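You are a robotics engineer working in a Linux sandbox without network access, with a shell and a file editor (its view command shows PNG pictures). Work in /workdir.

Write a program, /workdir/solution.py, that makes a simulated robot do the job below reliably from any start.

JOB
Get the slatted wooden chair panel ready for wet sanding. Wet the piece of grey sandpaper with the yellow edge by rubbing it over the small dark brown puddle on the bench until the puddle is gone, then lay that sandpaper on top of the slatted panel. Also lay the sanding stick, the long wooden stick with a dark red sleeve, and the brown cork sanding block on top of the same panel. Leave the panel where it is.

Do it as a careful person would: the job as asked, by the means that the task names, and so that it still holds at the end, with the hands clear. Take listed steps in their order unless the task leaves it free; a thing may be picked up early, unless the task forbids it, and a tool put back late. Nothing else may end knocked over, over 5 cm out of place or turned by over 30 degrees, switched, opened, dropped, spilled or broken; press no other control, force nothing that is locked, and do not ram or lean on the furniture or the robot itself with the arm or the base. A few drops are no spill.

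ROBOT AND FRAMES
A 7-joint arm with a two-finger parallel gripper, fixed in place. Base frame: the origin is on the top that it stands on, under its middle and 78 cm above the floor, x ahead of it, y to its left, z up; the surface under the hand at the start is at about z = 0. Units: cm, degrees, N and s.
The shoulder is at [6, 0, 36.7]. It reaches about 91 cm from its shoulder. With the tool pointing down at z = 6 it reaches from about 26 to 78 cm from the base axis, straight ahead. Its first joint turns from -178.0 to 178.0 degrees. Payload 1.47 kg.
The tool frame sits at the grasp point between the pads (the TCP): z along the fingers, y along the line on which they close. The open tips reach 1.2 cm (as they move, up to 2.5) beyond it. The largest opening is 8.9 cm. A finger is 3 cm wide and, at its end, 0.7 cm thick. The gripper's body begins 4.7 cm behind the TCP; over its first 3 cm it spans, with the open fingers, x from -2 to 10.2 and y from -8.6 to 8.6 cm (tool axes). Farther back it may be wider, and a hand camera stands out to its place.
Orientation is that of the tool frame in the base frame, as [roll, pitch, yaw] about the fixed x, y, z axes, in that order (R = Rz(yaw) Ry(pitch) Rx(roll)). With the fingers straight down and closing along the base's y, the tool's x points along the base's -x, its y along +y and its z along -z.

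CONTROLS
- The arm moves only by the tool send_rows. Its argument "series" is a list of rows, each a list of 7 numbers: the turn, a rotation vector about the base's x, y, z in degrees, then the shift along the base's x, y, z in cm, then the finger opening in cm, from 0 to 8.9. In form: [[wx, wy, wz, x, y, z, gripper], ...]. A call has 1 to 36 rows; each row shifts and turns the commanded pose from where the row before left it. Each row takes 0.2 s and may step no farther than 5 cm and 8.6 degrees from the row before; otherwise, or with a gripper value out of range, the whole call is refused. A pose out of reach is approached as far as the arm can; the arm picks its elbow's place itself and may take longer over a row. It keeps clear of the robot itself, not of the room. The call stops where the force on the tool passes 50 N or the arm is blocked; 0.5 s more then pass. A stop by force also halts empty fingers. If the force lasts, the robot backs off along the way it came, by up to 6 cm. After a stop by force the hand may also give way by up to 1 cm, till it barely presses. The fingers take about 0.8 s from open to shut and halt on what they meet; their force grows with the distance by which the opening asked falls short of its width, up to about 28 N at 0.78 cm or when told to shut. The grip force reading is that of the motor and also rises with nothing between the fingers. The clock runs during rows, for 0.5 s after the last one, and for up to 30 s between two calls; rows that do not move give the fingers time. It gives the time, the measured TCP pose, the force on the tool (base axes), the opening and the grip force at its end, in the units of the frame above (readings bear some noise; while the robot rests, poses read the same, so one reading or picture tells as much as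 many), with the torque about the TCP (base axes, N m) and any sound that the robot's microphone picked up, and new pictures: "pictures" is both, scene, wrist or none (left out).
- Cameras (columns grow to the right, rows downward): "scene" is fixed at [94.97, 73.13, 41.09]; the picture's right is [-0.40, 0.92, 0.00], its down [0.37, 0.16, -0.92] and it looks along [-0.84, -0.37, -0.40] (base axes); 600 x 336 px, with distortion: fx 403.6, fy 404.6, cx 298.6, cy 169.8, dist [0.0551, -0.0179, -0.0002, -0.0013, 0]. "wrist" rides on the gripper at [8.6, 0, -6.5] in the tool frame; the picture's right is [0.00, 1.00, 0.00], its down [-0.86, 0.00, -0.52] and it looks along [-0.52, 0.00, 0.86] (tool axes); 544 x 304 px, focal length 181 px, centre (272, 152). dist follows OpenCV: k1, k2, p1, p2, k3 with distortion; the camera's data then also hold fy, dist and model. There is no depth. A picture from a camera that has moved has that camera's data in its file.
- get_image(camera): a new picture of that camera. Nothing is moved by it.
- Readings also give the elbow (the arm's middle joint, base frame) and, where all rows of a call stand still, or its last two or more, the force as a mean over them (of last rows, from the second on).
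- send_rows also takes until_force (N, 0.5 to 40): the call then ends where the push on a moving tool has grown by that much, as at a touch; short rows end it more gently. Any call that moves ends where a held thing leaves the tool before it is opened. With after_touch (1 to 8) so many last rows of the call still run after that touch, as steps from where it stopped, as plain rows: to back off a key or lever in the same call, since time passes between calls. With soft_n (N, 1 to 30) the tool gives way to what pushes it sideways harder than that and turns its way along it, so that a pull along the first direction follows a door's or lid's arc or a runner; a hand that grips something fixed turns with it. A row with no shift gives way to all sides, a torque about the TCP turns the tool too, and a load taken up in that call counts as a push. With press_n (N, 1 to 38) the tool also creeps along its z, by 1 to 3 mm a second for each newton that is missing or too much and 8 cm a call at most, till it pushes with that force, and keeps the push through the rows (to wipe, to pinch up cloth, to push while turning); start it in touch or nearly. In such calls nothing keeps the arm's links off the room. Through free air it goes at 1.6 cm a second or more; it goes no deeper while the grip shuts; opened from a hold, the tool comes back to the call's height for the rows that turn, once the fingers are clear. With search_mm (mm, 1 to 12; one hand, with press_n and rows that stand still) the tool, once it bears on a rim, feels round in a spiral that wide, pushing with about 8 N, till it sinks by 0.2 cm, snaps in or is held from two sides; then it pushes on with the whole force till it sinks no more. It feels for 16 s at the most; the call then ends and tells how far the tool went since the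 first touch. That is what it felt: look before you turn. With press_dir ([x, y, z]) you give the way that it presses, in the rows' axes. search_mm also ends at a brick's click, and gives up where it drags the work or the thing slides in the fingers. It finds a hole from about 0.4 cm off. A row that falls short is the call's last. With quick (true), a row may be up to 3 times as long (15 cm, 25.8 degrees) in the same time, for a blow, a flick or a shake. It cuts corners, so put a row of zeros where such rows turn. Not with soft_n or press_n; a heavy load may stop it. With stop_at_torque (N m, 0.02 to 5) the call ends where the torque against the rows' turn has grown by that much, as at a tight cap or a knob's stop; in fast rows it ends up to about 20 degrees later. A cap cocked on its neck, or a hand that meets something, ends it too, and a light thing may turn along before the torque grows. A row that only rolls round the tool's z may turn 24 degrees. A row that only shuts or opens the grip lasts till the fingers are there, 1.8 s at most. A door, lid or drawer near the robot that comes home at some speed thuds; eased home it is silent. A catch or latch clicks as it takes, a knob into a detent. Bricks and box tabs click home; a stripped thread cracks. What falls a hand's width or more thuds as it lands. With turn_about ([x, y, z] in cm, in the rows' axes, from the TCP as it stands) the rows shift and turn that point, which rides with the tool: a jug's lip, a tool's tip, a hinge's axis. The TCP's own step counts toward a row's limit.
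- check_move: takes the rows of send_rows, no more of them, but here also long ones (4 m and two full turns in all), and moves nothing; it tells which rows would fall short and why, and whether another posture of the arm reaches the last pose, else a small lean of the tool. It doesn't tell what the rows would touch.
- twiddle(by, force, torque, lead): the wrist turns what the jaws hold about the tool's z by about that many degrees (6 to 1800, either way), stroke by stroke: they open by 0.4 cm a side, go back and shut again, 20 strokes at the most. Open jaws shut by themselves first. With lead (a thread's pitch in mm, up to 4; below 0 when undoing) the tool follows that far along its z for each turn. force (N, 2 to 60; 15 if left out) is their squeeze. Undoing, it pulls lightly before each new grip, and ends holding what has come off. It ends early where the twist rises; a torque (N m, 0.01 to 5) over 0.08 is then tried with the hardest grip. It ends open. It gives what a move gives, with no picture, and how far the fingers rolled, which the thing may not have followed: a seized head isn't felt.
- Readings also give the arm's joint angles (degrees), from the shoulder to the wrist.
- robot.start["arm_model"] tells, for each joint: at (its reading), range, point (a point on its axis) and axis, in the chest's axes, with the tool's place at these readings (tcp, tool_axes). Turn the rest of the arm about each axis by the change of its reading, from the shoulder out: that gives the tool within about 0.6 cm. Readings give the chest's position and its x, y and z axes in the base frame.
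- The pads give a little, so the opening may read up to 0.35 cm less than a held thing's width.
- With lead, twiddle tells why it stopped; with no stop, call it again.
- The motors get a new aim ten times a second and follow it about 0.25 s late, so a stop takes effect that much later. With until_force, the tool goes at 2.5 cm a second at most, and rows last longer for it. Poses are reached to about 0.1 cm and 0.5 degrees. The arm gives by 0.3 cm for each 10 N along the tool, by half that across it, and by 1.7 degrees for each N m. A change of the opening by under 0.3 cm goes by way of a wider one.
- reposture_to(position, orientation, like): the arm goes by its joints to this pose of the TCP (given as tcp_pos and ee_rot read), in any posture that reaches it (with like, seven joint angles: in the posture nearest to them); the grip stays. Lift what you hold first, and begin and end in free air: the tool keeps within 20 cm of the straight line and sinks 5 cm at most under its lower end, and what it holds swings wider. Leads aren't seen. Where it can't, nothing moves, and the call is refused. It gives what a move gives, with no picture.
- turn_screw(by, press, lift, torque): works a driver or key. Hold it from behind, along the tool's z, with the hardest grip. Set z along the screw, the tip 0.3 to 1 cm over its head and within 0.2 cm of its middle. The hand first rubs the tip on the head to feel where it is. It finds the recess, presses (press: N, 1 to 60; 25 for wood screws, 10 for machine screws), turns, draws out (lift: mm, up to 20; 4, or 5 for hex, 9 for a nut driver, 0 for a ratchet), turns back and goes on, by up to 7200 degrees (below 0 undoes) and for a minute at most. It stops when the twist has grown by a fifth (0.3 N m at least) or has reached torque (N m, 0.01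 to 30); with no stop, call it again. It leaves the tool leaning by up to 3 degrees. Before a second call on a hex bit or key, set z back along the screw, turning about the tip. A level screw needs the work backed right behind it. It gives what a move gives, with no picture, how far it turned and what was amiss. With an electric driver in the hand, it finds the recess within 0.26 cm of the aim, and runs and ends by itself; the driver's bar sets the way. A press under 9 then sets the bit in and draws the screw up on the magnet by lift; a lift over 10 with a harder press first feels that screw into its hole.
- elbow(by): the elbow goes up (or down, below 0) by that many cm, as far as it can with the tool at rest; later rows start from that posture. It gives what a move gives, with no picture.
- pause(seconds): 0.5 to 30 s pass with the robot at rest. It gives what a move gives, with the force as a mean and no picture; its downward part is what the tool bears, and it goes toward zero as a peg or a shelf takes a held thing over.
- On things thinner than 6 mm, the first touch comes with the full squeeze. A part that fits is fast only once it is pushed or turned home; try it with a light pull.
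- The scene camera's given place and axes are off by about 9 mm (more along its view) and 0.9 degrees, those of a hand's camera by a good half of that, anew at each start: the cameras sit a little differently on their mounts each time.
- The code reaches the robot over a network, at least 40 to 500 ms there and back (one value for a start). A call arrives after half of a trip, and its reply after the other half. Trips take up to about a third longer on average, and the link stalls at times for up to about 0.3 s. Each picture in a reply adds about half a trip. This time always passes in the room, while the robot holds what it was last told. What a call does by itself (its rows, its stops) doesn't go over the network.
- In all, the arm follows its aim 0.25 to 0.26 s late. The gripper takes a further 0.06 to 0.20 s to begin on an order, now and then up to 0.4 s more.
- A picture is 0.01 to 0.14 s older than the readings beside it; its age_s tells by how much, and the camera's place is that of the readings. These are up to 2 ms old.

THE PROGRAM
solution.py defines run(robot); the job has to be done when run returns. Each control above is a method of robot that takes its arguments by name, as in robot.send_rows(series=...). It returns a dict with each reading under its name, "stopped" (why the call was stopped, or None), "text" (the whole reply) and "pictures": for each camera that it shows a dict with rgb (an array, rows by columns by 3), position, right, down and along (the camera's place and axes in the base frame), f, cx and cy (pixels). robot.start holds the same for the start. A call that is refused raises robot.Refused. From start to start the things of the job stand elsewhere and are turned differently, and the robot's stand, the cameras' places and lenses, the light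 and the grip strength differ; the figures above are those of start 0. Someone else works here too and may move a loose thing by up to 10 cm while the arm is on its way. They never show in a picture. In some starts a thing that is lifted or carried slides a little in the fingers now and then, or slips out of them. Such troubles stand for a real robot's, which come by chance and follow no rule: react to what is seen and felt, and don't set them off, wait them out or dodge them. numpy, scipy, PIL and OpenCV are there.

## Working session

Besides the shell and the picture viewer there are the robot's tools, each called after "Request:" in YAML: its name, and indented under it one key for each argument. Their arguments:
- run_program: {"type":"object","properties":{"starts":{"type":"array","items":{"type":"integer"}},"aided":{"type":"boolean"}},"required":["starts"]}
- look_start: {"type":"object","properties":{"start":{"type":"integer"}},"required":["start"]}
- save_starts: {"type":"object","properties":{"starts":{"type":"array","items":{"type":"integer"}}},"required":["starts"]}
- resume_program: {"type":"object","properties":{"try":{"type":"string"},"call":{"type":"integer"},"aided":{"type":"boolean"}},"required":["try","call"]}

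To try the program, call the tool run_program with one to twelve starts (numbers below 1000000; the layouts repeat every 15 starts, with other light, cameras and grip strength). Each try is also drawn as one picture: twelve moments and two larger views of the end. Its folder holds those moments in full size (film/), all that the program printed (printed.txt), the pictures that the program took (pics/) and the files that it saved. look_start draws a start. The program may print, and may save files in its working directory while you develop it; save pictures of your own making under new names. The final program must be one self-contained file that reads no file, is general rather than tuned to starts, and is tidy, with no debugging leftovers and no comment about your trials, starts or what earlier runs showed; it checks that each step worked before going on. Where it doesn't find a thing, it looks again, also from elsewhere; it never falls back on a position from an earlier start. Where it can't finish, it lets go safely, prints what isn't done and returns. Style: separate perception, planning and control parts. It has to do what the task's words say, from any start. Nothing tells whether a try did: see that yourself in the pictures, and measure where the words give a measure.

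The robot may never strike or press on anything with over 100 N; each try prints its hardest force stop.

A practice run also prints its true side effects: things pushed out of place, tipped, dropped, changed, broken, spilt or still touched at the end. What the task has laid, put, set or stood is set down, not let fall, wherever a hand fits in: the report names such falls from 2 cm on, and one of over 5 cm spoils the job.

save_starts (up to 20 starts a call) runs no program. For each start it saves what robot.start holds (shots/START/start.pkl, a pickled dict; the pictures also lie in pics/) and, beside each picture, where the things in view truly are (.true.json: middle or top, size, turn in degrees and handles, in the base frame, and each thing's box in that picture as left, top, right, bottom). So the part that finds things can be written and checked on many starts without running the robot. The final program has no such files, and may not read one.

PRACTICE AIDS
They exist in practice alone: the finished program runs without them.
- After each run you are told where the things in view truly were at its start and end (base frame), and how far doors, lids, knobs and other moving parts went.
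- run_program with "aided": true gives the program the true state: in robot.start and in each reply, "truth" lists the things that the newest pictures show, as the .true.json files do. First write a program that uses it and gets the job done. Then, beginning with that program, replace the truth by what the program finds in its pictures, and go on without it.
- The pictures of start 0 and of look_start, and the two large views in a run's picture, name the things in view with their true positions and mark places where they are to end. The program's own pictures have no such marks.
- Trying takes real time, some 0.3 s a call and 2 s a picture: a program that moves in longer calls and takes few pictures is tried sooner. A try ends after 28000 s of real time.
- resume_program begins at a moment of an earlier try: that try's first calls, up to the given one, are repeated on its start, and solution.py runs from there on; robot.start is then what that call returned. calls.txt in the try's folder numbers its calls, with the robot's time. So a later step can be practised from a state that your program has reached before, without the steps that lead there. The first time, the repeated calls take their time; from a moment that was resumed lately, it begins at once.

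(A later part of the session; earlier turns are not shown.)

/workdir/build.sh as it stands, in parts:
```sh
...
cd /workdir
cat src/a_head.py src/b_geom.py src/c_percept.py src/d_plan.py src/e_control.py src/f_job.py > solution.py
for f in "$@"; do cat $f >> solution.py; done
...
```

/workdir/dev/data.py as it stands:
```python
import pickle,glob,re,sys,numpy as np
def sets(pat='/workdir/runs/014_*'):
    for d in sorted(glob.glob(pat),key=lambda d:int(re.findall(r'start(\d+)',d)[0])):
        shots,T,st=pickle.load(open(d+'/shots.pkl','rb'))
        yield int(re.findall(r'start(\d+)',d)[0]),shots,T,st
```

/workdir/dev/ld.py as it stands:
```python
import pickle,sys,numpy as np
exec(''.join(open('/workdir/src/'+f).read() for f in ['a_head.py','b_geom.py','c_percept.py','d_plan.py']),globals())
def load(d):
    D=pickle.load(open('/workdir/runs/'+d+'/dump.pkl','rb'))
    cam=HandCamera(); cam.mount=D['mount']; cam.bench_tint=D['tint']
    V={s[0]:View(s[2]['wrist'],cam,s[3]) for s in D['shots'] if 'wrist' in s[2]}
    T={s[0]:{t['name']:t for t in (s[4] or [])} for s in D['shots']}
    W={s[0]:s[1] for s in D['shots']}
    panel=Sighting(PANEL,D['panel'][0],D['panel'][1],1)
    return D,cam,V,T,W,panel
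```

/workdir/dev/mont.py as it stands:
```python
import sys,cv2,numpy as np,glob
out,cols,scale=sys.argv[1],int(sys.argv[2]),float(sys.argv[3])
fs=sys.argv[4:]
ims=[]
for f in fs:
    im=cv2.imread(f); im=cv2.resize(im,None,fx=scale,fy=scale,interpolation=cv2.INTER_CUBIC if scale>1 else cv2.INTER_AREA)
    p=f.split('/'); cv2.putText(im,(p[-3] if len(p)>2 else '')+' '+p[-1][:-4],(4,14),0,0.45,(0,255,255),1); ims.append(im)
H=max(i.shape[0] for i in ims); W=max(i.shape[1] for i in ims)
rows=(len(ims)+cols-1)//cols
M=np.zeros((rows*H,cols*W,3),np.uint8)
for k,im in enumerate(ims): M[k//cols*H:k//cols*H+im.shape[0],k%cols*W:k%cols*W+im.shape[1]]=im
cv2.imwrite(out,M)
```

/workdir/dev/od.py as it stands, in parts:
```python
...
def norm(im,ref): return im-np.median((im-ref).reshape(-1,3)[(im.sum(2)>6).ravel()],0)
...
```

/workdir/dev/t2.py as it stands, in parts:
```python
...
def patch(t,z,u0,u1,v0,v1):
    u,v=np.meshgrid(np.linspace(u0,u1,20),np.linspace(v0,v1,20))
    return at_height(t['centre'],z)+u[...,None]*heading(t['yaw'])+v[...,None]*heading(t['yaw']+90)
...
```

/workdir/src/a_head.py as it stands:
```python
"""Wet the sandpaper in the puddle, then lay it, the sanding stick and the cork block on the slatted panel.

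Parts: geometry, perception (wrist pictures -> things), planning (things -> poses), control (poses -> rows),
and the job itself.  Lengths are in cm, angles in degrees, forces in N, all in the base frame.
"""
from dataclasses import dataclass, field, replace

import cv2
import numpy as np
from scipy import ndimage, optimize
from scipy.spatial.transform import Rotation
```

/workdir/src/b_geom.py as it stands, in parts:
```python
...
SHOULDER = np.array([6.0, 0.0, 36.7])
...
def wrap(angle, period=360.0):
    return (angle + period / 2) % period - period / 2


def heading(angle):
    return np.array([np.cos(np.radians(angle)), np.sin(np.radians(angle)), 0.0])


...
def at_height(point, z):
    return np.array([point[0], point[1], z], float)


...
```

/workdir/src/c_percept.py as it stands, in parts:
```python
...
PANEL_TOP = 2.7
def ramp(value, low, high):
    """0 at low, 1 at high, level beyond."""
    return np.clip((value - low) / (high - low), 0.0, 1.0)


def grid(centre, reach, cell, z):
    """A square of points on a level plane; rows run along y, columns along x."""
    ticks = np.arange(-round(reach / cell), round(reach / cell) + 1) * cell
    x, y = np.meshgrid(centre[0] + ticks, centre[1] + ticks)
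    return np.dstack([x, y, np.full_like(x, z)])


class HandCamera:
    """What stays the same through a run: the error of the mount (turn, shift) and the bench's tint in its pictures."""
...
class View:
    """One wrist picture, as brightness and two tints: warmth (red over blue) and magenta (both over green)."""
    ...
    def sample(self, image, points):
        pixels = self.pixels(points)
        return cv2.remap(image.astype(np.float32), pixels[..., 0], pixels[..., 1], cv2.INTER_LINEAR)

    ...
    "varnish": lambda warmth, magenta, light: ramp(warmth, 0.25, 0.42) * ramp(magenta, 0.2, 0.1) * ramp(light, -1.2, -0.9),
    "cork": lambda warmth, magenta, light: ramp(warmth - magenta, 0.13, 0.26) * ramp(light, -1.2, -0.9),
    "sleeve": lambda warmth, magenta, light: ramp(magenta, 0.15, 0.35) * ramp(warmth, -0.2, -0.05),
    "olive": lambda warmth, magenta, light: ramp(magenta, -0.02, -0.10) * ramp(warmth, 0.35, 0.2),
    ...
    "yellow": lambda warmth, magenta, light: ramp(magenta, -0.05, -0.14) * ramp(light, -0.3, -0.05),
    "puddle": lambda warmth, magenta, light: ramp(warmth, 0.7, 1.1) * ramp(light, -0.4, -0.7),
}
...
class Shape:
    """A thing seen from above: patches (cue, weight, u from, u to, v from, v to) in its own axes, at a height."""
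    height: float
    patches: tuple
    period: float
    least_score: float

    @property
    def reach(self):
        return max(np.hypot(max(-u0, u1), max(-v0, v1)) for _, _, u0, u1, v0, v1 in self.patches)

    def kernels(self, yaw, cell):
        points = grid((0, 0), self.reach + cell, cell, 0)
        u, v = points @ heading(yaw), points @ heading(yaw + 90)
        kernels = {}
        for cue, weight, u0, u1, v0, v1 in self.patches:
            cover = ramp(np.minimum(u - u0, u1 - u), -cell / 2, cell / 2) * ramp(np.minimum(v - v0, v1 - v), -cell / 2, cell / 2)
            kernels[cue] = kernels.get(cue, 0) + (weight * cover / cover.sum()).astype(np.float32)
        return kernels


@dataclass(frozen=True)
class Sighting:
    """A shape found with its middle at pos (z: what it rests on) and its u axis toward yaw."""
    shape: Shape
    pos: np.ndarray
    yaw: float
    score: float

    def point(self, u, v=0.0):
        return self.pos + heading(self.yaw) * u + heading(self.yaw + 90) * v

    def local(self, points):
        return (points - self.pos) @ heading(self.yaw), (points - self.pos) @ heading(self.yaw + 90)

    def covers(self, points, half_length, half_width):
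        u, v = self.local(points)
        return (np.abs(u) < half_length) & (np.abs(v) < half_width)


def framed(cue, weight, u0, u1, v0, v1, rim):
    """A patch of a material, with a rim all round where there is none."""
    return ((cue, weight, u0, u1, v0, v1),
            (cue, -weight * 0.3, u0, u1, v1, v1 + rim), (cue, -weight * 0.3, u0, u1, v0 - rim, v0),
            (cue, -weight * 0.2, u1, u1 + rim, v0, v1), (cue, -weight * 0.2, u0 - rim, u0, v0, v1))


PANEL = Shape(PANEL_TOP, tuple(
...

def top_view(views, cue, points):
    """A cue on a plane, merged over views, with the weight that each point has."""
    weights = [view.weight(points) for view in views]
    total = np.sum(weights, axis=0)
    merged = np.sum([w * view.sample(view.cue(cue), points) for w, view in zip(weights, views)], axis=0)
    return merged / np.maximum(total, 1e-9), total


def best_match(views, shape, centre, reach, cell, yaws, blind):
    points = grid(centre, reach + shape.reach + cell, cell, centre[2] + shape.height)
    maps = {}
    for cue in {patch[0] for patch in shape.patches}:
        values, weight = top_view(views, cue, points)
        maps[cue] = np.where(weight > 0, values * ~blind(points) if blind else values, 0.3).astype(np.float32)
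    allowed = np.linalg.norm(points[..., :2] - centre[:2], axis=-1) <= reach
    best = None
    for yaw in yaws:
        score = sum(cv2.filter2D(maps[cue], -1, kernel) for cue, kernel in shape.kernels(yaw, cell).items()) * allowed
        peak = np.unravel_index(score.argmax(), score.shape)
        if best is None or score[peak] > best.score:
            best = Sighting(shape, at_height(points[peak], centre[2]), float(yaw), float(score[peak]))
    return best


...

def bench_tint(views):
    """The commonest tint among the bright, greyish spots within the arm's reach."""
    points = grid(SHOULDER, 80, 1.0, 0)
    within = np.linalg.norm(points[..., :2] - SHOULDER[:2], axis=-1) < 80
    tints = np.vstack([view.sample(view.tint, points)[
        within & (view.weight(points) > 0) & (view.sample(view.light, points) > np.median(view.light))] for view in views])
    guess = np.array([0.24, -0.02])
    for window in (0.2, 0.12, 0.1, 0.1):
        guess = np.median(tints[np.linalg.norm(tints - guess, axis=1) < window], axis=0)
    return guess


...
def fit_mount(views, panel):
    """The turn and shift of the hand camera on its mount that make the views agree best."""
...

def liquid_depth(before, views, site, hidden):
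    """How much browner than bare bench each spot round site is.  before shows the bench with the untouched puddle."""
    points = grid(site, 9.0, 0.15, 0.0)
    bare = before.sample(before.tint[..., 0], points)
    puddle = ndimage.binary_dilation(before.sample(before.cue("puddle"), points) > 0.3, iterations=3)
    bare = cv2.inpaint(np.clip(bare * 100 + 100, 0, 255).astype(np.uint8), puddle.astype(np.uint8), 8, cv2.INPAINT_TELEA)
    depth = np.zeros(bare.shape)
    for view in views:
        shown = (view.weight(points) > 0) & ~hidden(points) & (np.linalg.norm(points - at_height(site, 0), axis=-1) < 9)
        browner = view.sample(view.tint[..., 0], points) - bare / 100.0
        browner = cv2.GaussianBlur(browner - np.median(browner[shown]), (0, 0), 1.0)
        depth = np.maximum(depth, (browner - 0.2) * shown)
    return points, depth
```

```bash
cd /workdir; ls shots/8/pics runs/016_start8/pics | head -50; python3 dev/mont.py tmp/a.png 2 1.3 shots/8/pics/*scene.png shots/0/pics/*scene.png runs/016_start8/pics/00[69]_wrist.png
```

```text
runs/016_start8/pics:
000_scene.json
000_scene.png
000_wrist.json
000_wrist.png
004_wrist.json
004_wrist.png
006_wrist.json
006_wrist.png
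009_wrist.json
009_wrist.png
011_wrist.json
011_wrist.png
014_wrist.json
014_wrist.png
017_wrist.json
017_wrist.png
019_wrist.json
019_wrist.png
021_wrist.json
021_wrist.png
024_wrist.json
024_wrist.png
026_wrist.json
026_wrist.png
074_scene.json
074_scene.png
074_wrist.json
074_wrist.png
102_scene.json
102_scene.png
102_wrist.json
102_wrist.png
117_wrist.json
117_wrist.png
119_wrist.json
119_wrist.png
121_wrist.json
121_wrist.png
134_wrist.json
134_wrist.png
136_wrist.json
136_wrist.png
138_wrist.json
138_wrist.png
141_wrist.json
141_wrist.png
143_wrist.json
143_wrist.png
145_wrist.json
```

View /workdir/tmp/a.png

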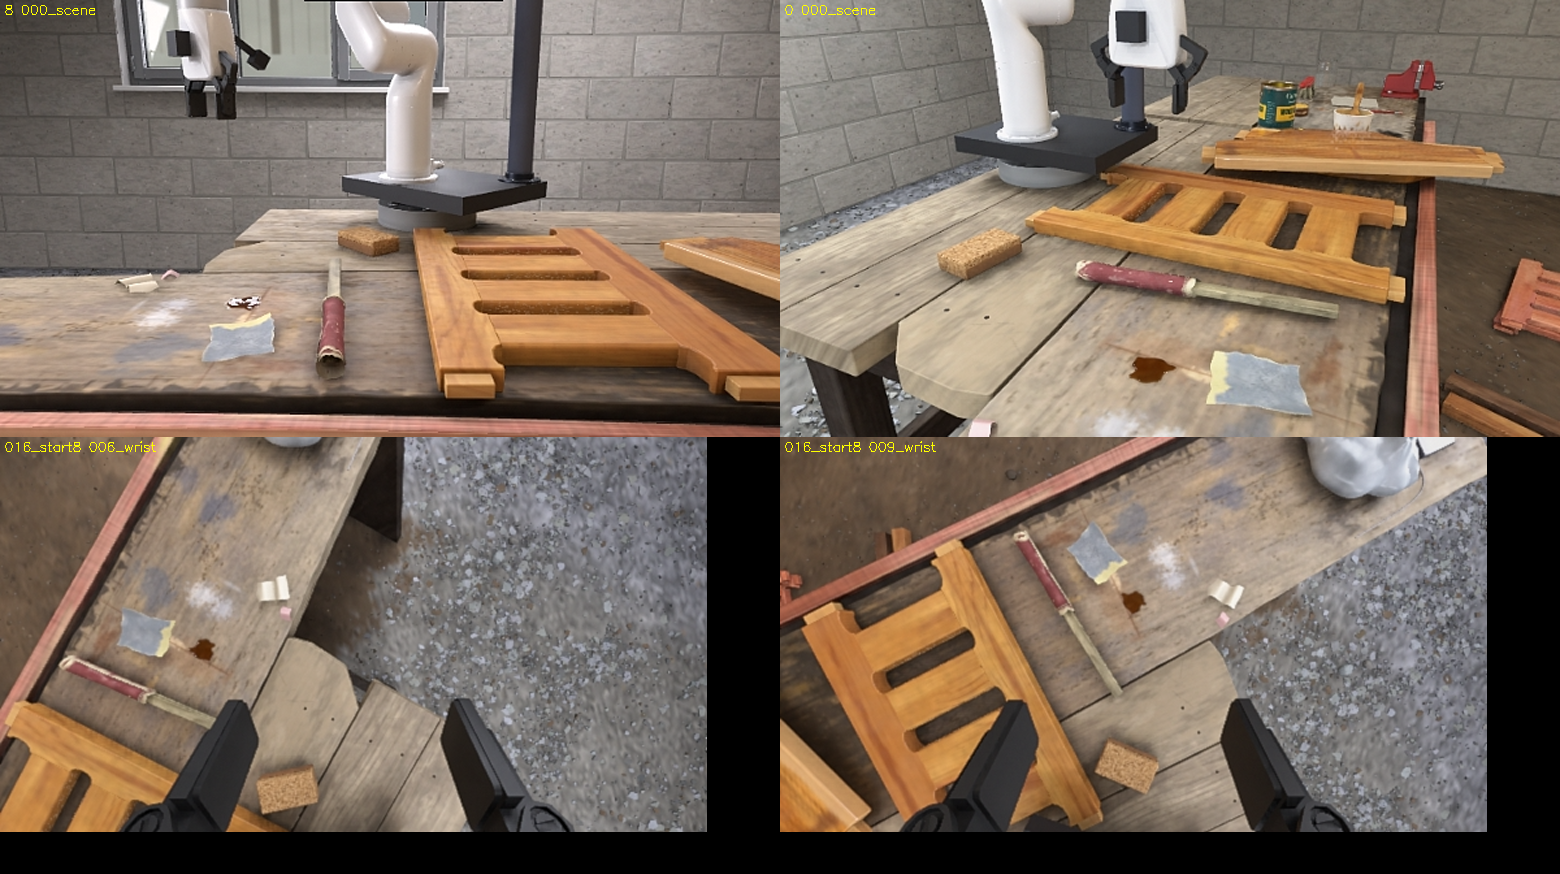

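```bash
cd /workdir; cp -r src src_v1; python3 - <<'E'
import re
p='src/c_percept.py'; s=open(p).read()
s=s.replace('''    "cork": lambda warmth, magenta, light: ramp(warmth - magenta, 0.13, 0.26) * ramp(light, -1.2, -0.9),
''','''    "cork": lambda warmth, magenta, light: ramp(abs(warmth - magenta - 0.385), 0.255, 0.135) * ramp(light, -1.2, -0.9),
''')
s=s.replace('''    "puddle": lambda''','''    "damp": lambda warmth, magenta, light: ramp(warmth, 0.08, -0.04) * ramp(abs(light + 0.55), 0.45, 0.3),
    "puddle": lambda''')
s=s.replace('''    """A thing seen from above: patches (cue, weight, u from, u to, v from, v to) in its own axes, at a height."""
    height: float
''','''    """A thing seen from above: patches (cue, weight, u from, u to, v from, v to) in its own axes, at a height."""
    length: float
    width: float
    thickness: float
    height: float
''')
old=s[s.index('    def point(self, u, v=0.0):'):s.index('def top_view(')]
new='''    @property
    def top(self):
        return self.pos[2] + self.shape.thickness

    def point(self, u, v=0.0):
        return self.pos + heading(self.yaw) * u + heading(self.yaw + 90) * v

    def local(self, points):
        return (points - self.pos) @ heading(self.yaw), (points - self.pos) @ heading(self.yaw + 90)

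    def covers(self, points, half_length, half_width):
        u, v = self.local(points)
        return (np.abs(u) < half_length) & (np.abs(v) < half_width)

    def distance(self, points):
        """How far the points lie outside its outline."""
        u, v = self.local(points)
        return np.hypot(np.maximum(np.abs(u) - self.shape.length / 2, 0), np.maximum(np.abs(v) - self.shape.width / 2, 0))

    def outline(self):
        """Points along its two long sides."""
        shares = np.linspace(-0.5, 0.5, int(self.shape.length / 2) + 2)
        return np.array([self.point(u * self.shape.length, v * self.shape.width) for u in shares for v in (-0.5, 0.5)])


def framed(cue, weight, u0, u1, v0, v1, rim, seam=0.0):
    """A patch of a material and, beyond a seam that counts for nothing, a rim all round where there is none."""
    return ((cue, weight, u0, u1, v0, v1),
            (cue, -weight * 0.3, u0, u1, v1 + seam, v1 + seam + rim), (cue, -weight * 0.3, u0, u1, v0 - seam - rim, v0 - seam),
            (cue, -weight * 0.2, u1 + seam, u1 + seam + rim, v0, v1), (cue, -weight * 0.2, u0 - seam - rim, u0 - seam, v0, v1))


PANEL = Shape(62.2, 34.5, PANEL_TOP, PANEL_TOP, tuple(
    [("varnish", 0.15, u - 4.2, u + 4.2, -10, 10) for u in (-19, -6.35, 6.35, 19)]
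    + [("varnish", -0.14, u - 1.9, u + 1.9, -9.5, 9.5) for u in (-25.4, -12.7, 0, 12.7, 25.4)]
    + [("varnish", 0.2, -29, 29, v - 3.4, v + 3.4) for v in (-13.8, 13.8)]
    + [("varnish", -0.15, -29, 29, v - 1.5, v + 1.5) for v in (-18.7, 18.7)]), 180, 0.5)
DRY_SHEET = Shape(10.4, 7.6, 0.5, 0.3, framed("blue", 0.6, -5.1, 3.5, -3.7, 3.7, 1.5)
                  + framed("yellow", 0.4, 3.6, 5.1, -3.6, 3.6, 1.5), 360, 0.4)
WET_SHEET = Shape(8.0, 8.0, 0.5, 0.6, framed("damp", 1.0, -3.2, 3.2, -3.2, 3.2, 1.5, 1.5), 90, 0.4)
STICK = Shape(36.6, 2.8, 2.7, 1.5, framed("sleeve", 0.7, 2.0, 17.0, -1.1, 1.1, 2.5)
              + framed("olive", 0.3, -18.3, 0.5, -1.2, 1.2, 1.5), 360, 0.4)
BLOCK = Shape(11.0, 6.2, 3.0, 1.8, framed("cork", 1.0, -5.6, 5.6, -3.2, 3.2, 1.5, 0.4), 180, 0.5)
PUDDLE = Shape(5.0, 5.0, 0.0, 0.1, framed("puddle", 1.0, -1.7, 1.7, -1.7, 1.7, 3.0), 1, 0.3)


'''
s=s.replace(old,new)
old=s[s.index('def best_match('):s.index('def bench_tint(')]
new='''def best_match(views, shape, centre, reach, cell, yaws, where):
    points = grid(centre, reach + shape.reach + cell, cell, centre[2] + shape.height)
    maps = {}
    for cue in {patch[0] for patch in shape.patches}:
        values, weight = top_view(views, cue, points)
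        maps[cue] = np.where(weight > 0, values, 0.3).astype(np.float32)
    allowed = (np.linalg.norm(points[..., :2] - centre[:2], axis=-1) <= reach) & (where(points) if where else True)
    best = None
    for yaw in yaws:
        score = sum(cv2.filter2D(maps[cue], -1, kernel) for cue, kernel in shape.kernels(yaw, cell).items()) * allowed
        peak = np.unravel_index(score.argmax(), score.shape)
        if best is None or score[peak] > best.score:
            best = Sighting(shape, at_height(points[peak], centre[2]), float(yaw), float(score[peak]))
    return best


def find(views, shape, centre, reach, where=None):
    """The best fit of a shape that rests at centre's height, with its middle within reach and at points where(points)."""
    turn = min(12.0, 70.0 / shape.reach)
    rough = best_match(views, shape, centre, reach, 0.5, np.arange(0, shape.period, turn), where)
    if rough.score < shape.least_score / 2:
        return None
    yaws = rough.yaw + np.linspace(-turn, turn, 13) if shape.period > 1 else [0.0]
    fine = best_match(views, shape, rough.pos, 1.5, 0.15, yaws, where)
    return fine if fine.score >= shape.least_score else None


def find_loose(views, shapes, centre, reach, panel):
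    """The best fit of any of the shapes, whether on the bench or on the panel."""
    levels = ((0.0, lambda points: panel.distance(points) > 0), (PANEL_TOP, lambda points: panel.distance(points) == 0))
    fits = [find(views, shape, at_height(centre, z), reach, where) for shape in shapes for z, where in levels]
    return max(filter(None, fits), key=lambda seen: seen.score, default=None)


'''
s=s.replace(old,new)
old=s[s.index('def liquid_depth('):]
new='''def liquid_depth(before, after, site):
    """How much browner than bare bench each spot round site is.  before shows the bench with the untouched puddle."""
    points = grid(site, 9.0, 0.15, 0.0)
    bare = before.sample(before.tint[..., 0], points)
    puddle = ndimage.binary_dilation(before.sample(before.cue("puddle"), points) > 0.3, iterations=3)
    bare = cv2.inpaint(np.clip(bare * 100 + 100, 0, 255).astype(np.uint8), puddle.astype(np.uint8), 8, cv2.INPAINT_TELEA)
    shown = (after.weight(points) > 0) & (np.linalg.norm(points - at_height(site, 0), axis=-1) < 9)
    browner = after.sample(after.tint[..., 0], points) - bare / 100.0
    browner = cv2.GaussianBlur(browner - np.median(browner[shown]), (0, 0), 1.0)
    return points, np.maximum(browner - 0.2, 0) * shown


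def liquid_left(before, after, site):
    """The share of the puddle that is still there, and the spot where most of it lies."""
    points, depth = liquid_depth(before, after, site)
    gathered = ndimage.gaussian_filter(depth, 10)
    share = depth.sum() / liquid_depth(before, before, site)[1].sum()
    return float(share), points[np.unravel_index(gathered.argmax(), gathered.shape)]


'''
s=s.replace(old,new)
open(p,'w').write(s)
E
cat > dev/t1.py <<'E'
import sys,time; sys.path.insert(0,'/workdir/dev')
from data import *
exec(''.join(open('/workdir/src/'+f).read() for f in ['a_head.py','b_geom.py','c_percept.py']))
def err(s,t,per=180):
    if s is None: return '   NONE            '
    return '%.2f(%+.1f %+.1f %+3.0f)'%(s.score,*(s.pos[:2]-t['centre'][:2]),wrap(s.yaw-t.get('yaw',s.yaw),per))
for n,shots,T,st in sets(sys.argv[1] if len(sys.argv)>1 else '/workdir/runs/014_*'):
    t0=time.time()
    cam=HandCamera(); V=[View(s[1],cam,8.9) for s in shots]; S=V[:3]
    cam.bench_tint=bench_tint(S); c=at_height(SHOULDER,0)
    P=find(S,PANEL,c,75)
    cam.mount=fit_mount(S+[View(st['wrist'],cam,8.9)],P); P=find(S,PANEL,P.pos,3)
    r=[find_loose(S,[sh],c,92,P) for sh in (DRY_SHEET,STICK,BLOCK)]
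    r2=[find_loose([v],[sh],x.pos,18,P) if x else None for v,sh,x in zip(V[3:],(DRY_SHEET,STICK,BLOCK),r)]
    N=['grey sandpaper','sanding stick','sanding block']
    print('%2d'%n,err(P,T['slatted chair panel']),*[err(x,T[k]) for x,k in zip(r,N)],'|',*[err(x,T[k]) for x,k in zip(r2,N)],'%.0fs'%(time.time()-t0))
E
python3 dev/t1.py
cat > dev/t3.py <<'E'
exec(open('/workdir/dev/ld.py').read())
def err(s,t,per=180):
    if s is None: return '   NONE            '
    return '%.2f(%+.1f %+.1f z%.0f %+3.0f)'%(s.score,*(s.pos[:2]-t['centre'][:2]),s.pos[2],wrap(s.yaw-t.get('yaw',s.yaw),per))
N=['grey sandpaper','sanding stick','sanding block']
for d in sys.argv[1:]:
    D,cam,V,T,W,panel=load(d)
    for k in sorted(V):
        if W[k][-3:][0].startswith('_run_code') and W[k][-2]=='look' and len(T[k])>=4:
            print(d,k,err(find([V[k]],PANEL,panel.pos,11),T[k]['slatted chair panel']),*[err(find_loose([V[k]],[sh],np.array(T[k][n]['centre']),12,panel),T[k][n]) for sh,n in zip((WET_SHEET,STICK,BLOCK),N)])
E
python3 dev/t3.py 016_start0 016_start4 016_start9
```

```text
 1 0.84(+0.2 -0.1  +0) 0.71(-0.1 -0.1  +0) 0.80(-0.1 -0.2  +1) 0.93(-0.1 -0.1  -1) | 0.80(-0.1 -0.1  +0) 0.78(+0.3 -1.2  -0) 0.97(-0.3 -0.2  +0) 18s
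 2 0.81(+0.2 +0.1  +0) 0.68(+0.0 +0.0  +0) 0.77(-0.0 +0.9  +1) 0.96(-0.1 +0.2  +0) | 0.80(+0.0 +0.0  +0) 0.54(+0.1 +0.1  +1) 0.97(+0.3 -0.2  -1) 18s
 3 0.81(+0.2 +0.1  +0) 0.76(+0.0 -0.1  +0) 0.77(+0.0 +0.6  +1) 0.98(+0.1 +0.2  +0) | 0.82(+0.0 +0.0  +0) 0.61(+0.1 -0.1  +1) 0.99(+0.1 -0.1  +0) 21s
 4 0.82(+0.0 -0.1  -0) 0.68(+0.0 -0.1  +0) 0.77(+0.1 -0.1  +1) 0.93(-0.1 +0.0  +0) | 0.79(+0.0 -0.1  +0) 0.78(+0.3 -1.2  -0) 0.98(-0.3 +0.1  +0) 22s
 5 0.82(+0.1 +0.1  +0) 0.76(+0.0 +0.0  +0) 0.75(-0.4 +0.9  -0) 0.92(-0.0 +0.1  +1) | 0.83(+0.0 +0.0  +0) 0.59(+0.0 +0.0  +0) 0.96(-0.2 +0.1  +1) 23s
 6 0.82(+0.3 +0.1  -0) 0.74(+0.0 -0.1  +0) 0.77(-0.1 +0.5  -0) 0.94(+0.1 +0.1  -1) | 0.81(+0.1 -0.1  +0) 0.59(+0.0 +0.0  -0) 0.97(+0.1 -0.1  -1) 23s
 7 0.82(+0.2 -0.1  +0) 0.68(-0.3 -0.2  +0) 0.78(-0.1 -0.2  +1) 0.96(-0.2 -0.1  -0) | 0.62(-0.3 -0.2  +0) 0.77(+0.1 -1.2  +1) 0.95(-0.2 -0.4  -0) 18s
 8 0.83(+0.2 -0.1  +0) 0.79(-0.1 +0.1  +0) 0.80(+0.1 +0.5  +1) 0.80(+0.0 -0.3  -0) | 0.83(-0.1 +0.0  +0) 0.62(-0.1 -0.1  +0) 0.90(+0.1 -0.6  -0) 17s
 9 0.83(+0.2 +0.1  +0) 0.77(+0.0 -0.1  +0) 0.79(+0.1 +0.0  +1) 0.95(+0.1 +0.2  -0) | 0.82(+0.0 -0.1  +0) 0.79(+0.3 -1.0  +1) 0.98(+0.2 -0.3  -0) 17s
13 0.84(+0.2 -0.1  +0) 0.77(+0.0 +0.0  +0) 0.79(+0.1 -0.3  +1) 0.89(+0.1 -0.0  -1) | 0.82(+0.0 -0.1  +0) 0.78(+0.2 -1.1  -0) 0.95(-0.1 -0.2  +0) 18s
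14 0.84(-0.1 -0.1  +0) 0.75(-0.1 -0.1  +0) 0.77(-0.1 +0.0  +1) 0.92(+0.0 -0.1  +0) | 0.81(+0.0 -0.1  +0) 0.76(+0.1 -1.1  -0) 0.95(-0.3 -0.1  +0) 23s
15 0.83(+0.2 +0.0  +0) 0.69(-0.1 -0.1  +0) 0.79(+0.0 -0.1  +0) 0.97(-0.1 +0.1  -0) | 0.78(-0.1 -0.1  +0) 0.78(+0.1 -1.2  +0) 0.97(-0.5 +0.1  -0) 22sTraceback (most recent call last):
  File "/workdir/dev/t3.py", line 1, in <module>
    exec(open('/workdir/dev/ld.py').read())
    ~~~~^^^^^^^^^^^^^^^^^^^^^^^^^^^^^^^^^^^
  File "<string>", line 2, in <module>
  File "<string>", line 412, in <module>
NameError: name 'PAPER' is not defined. Did you mean: 'PANEL'?
```

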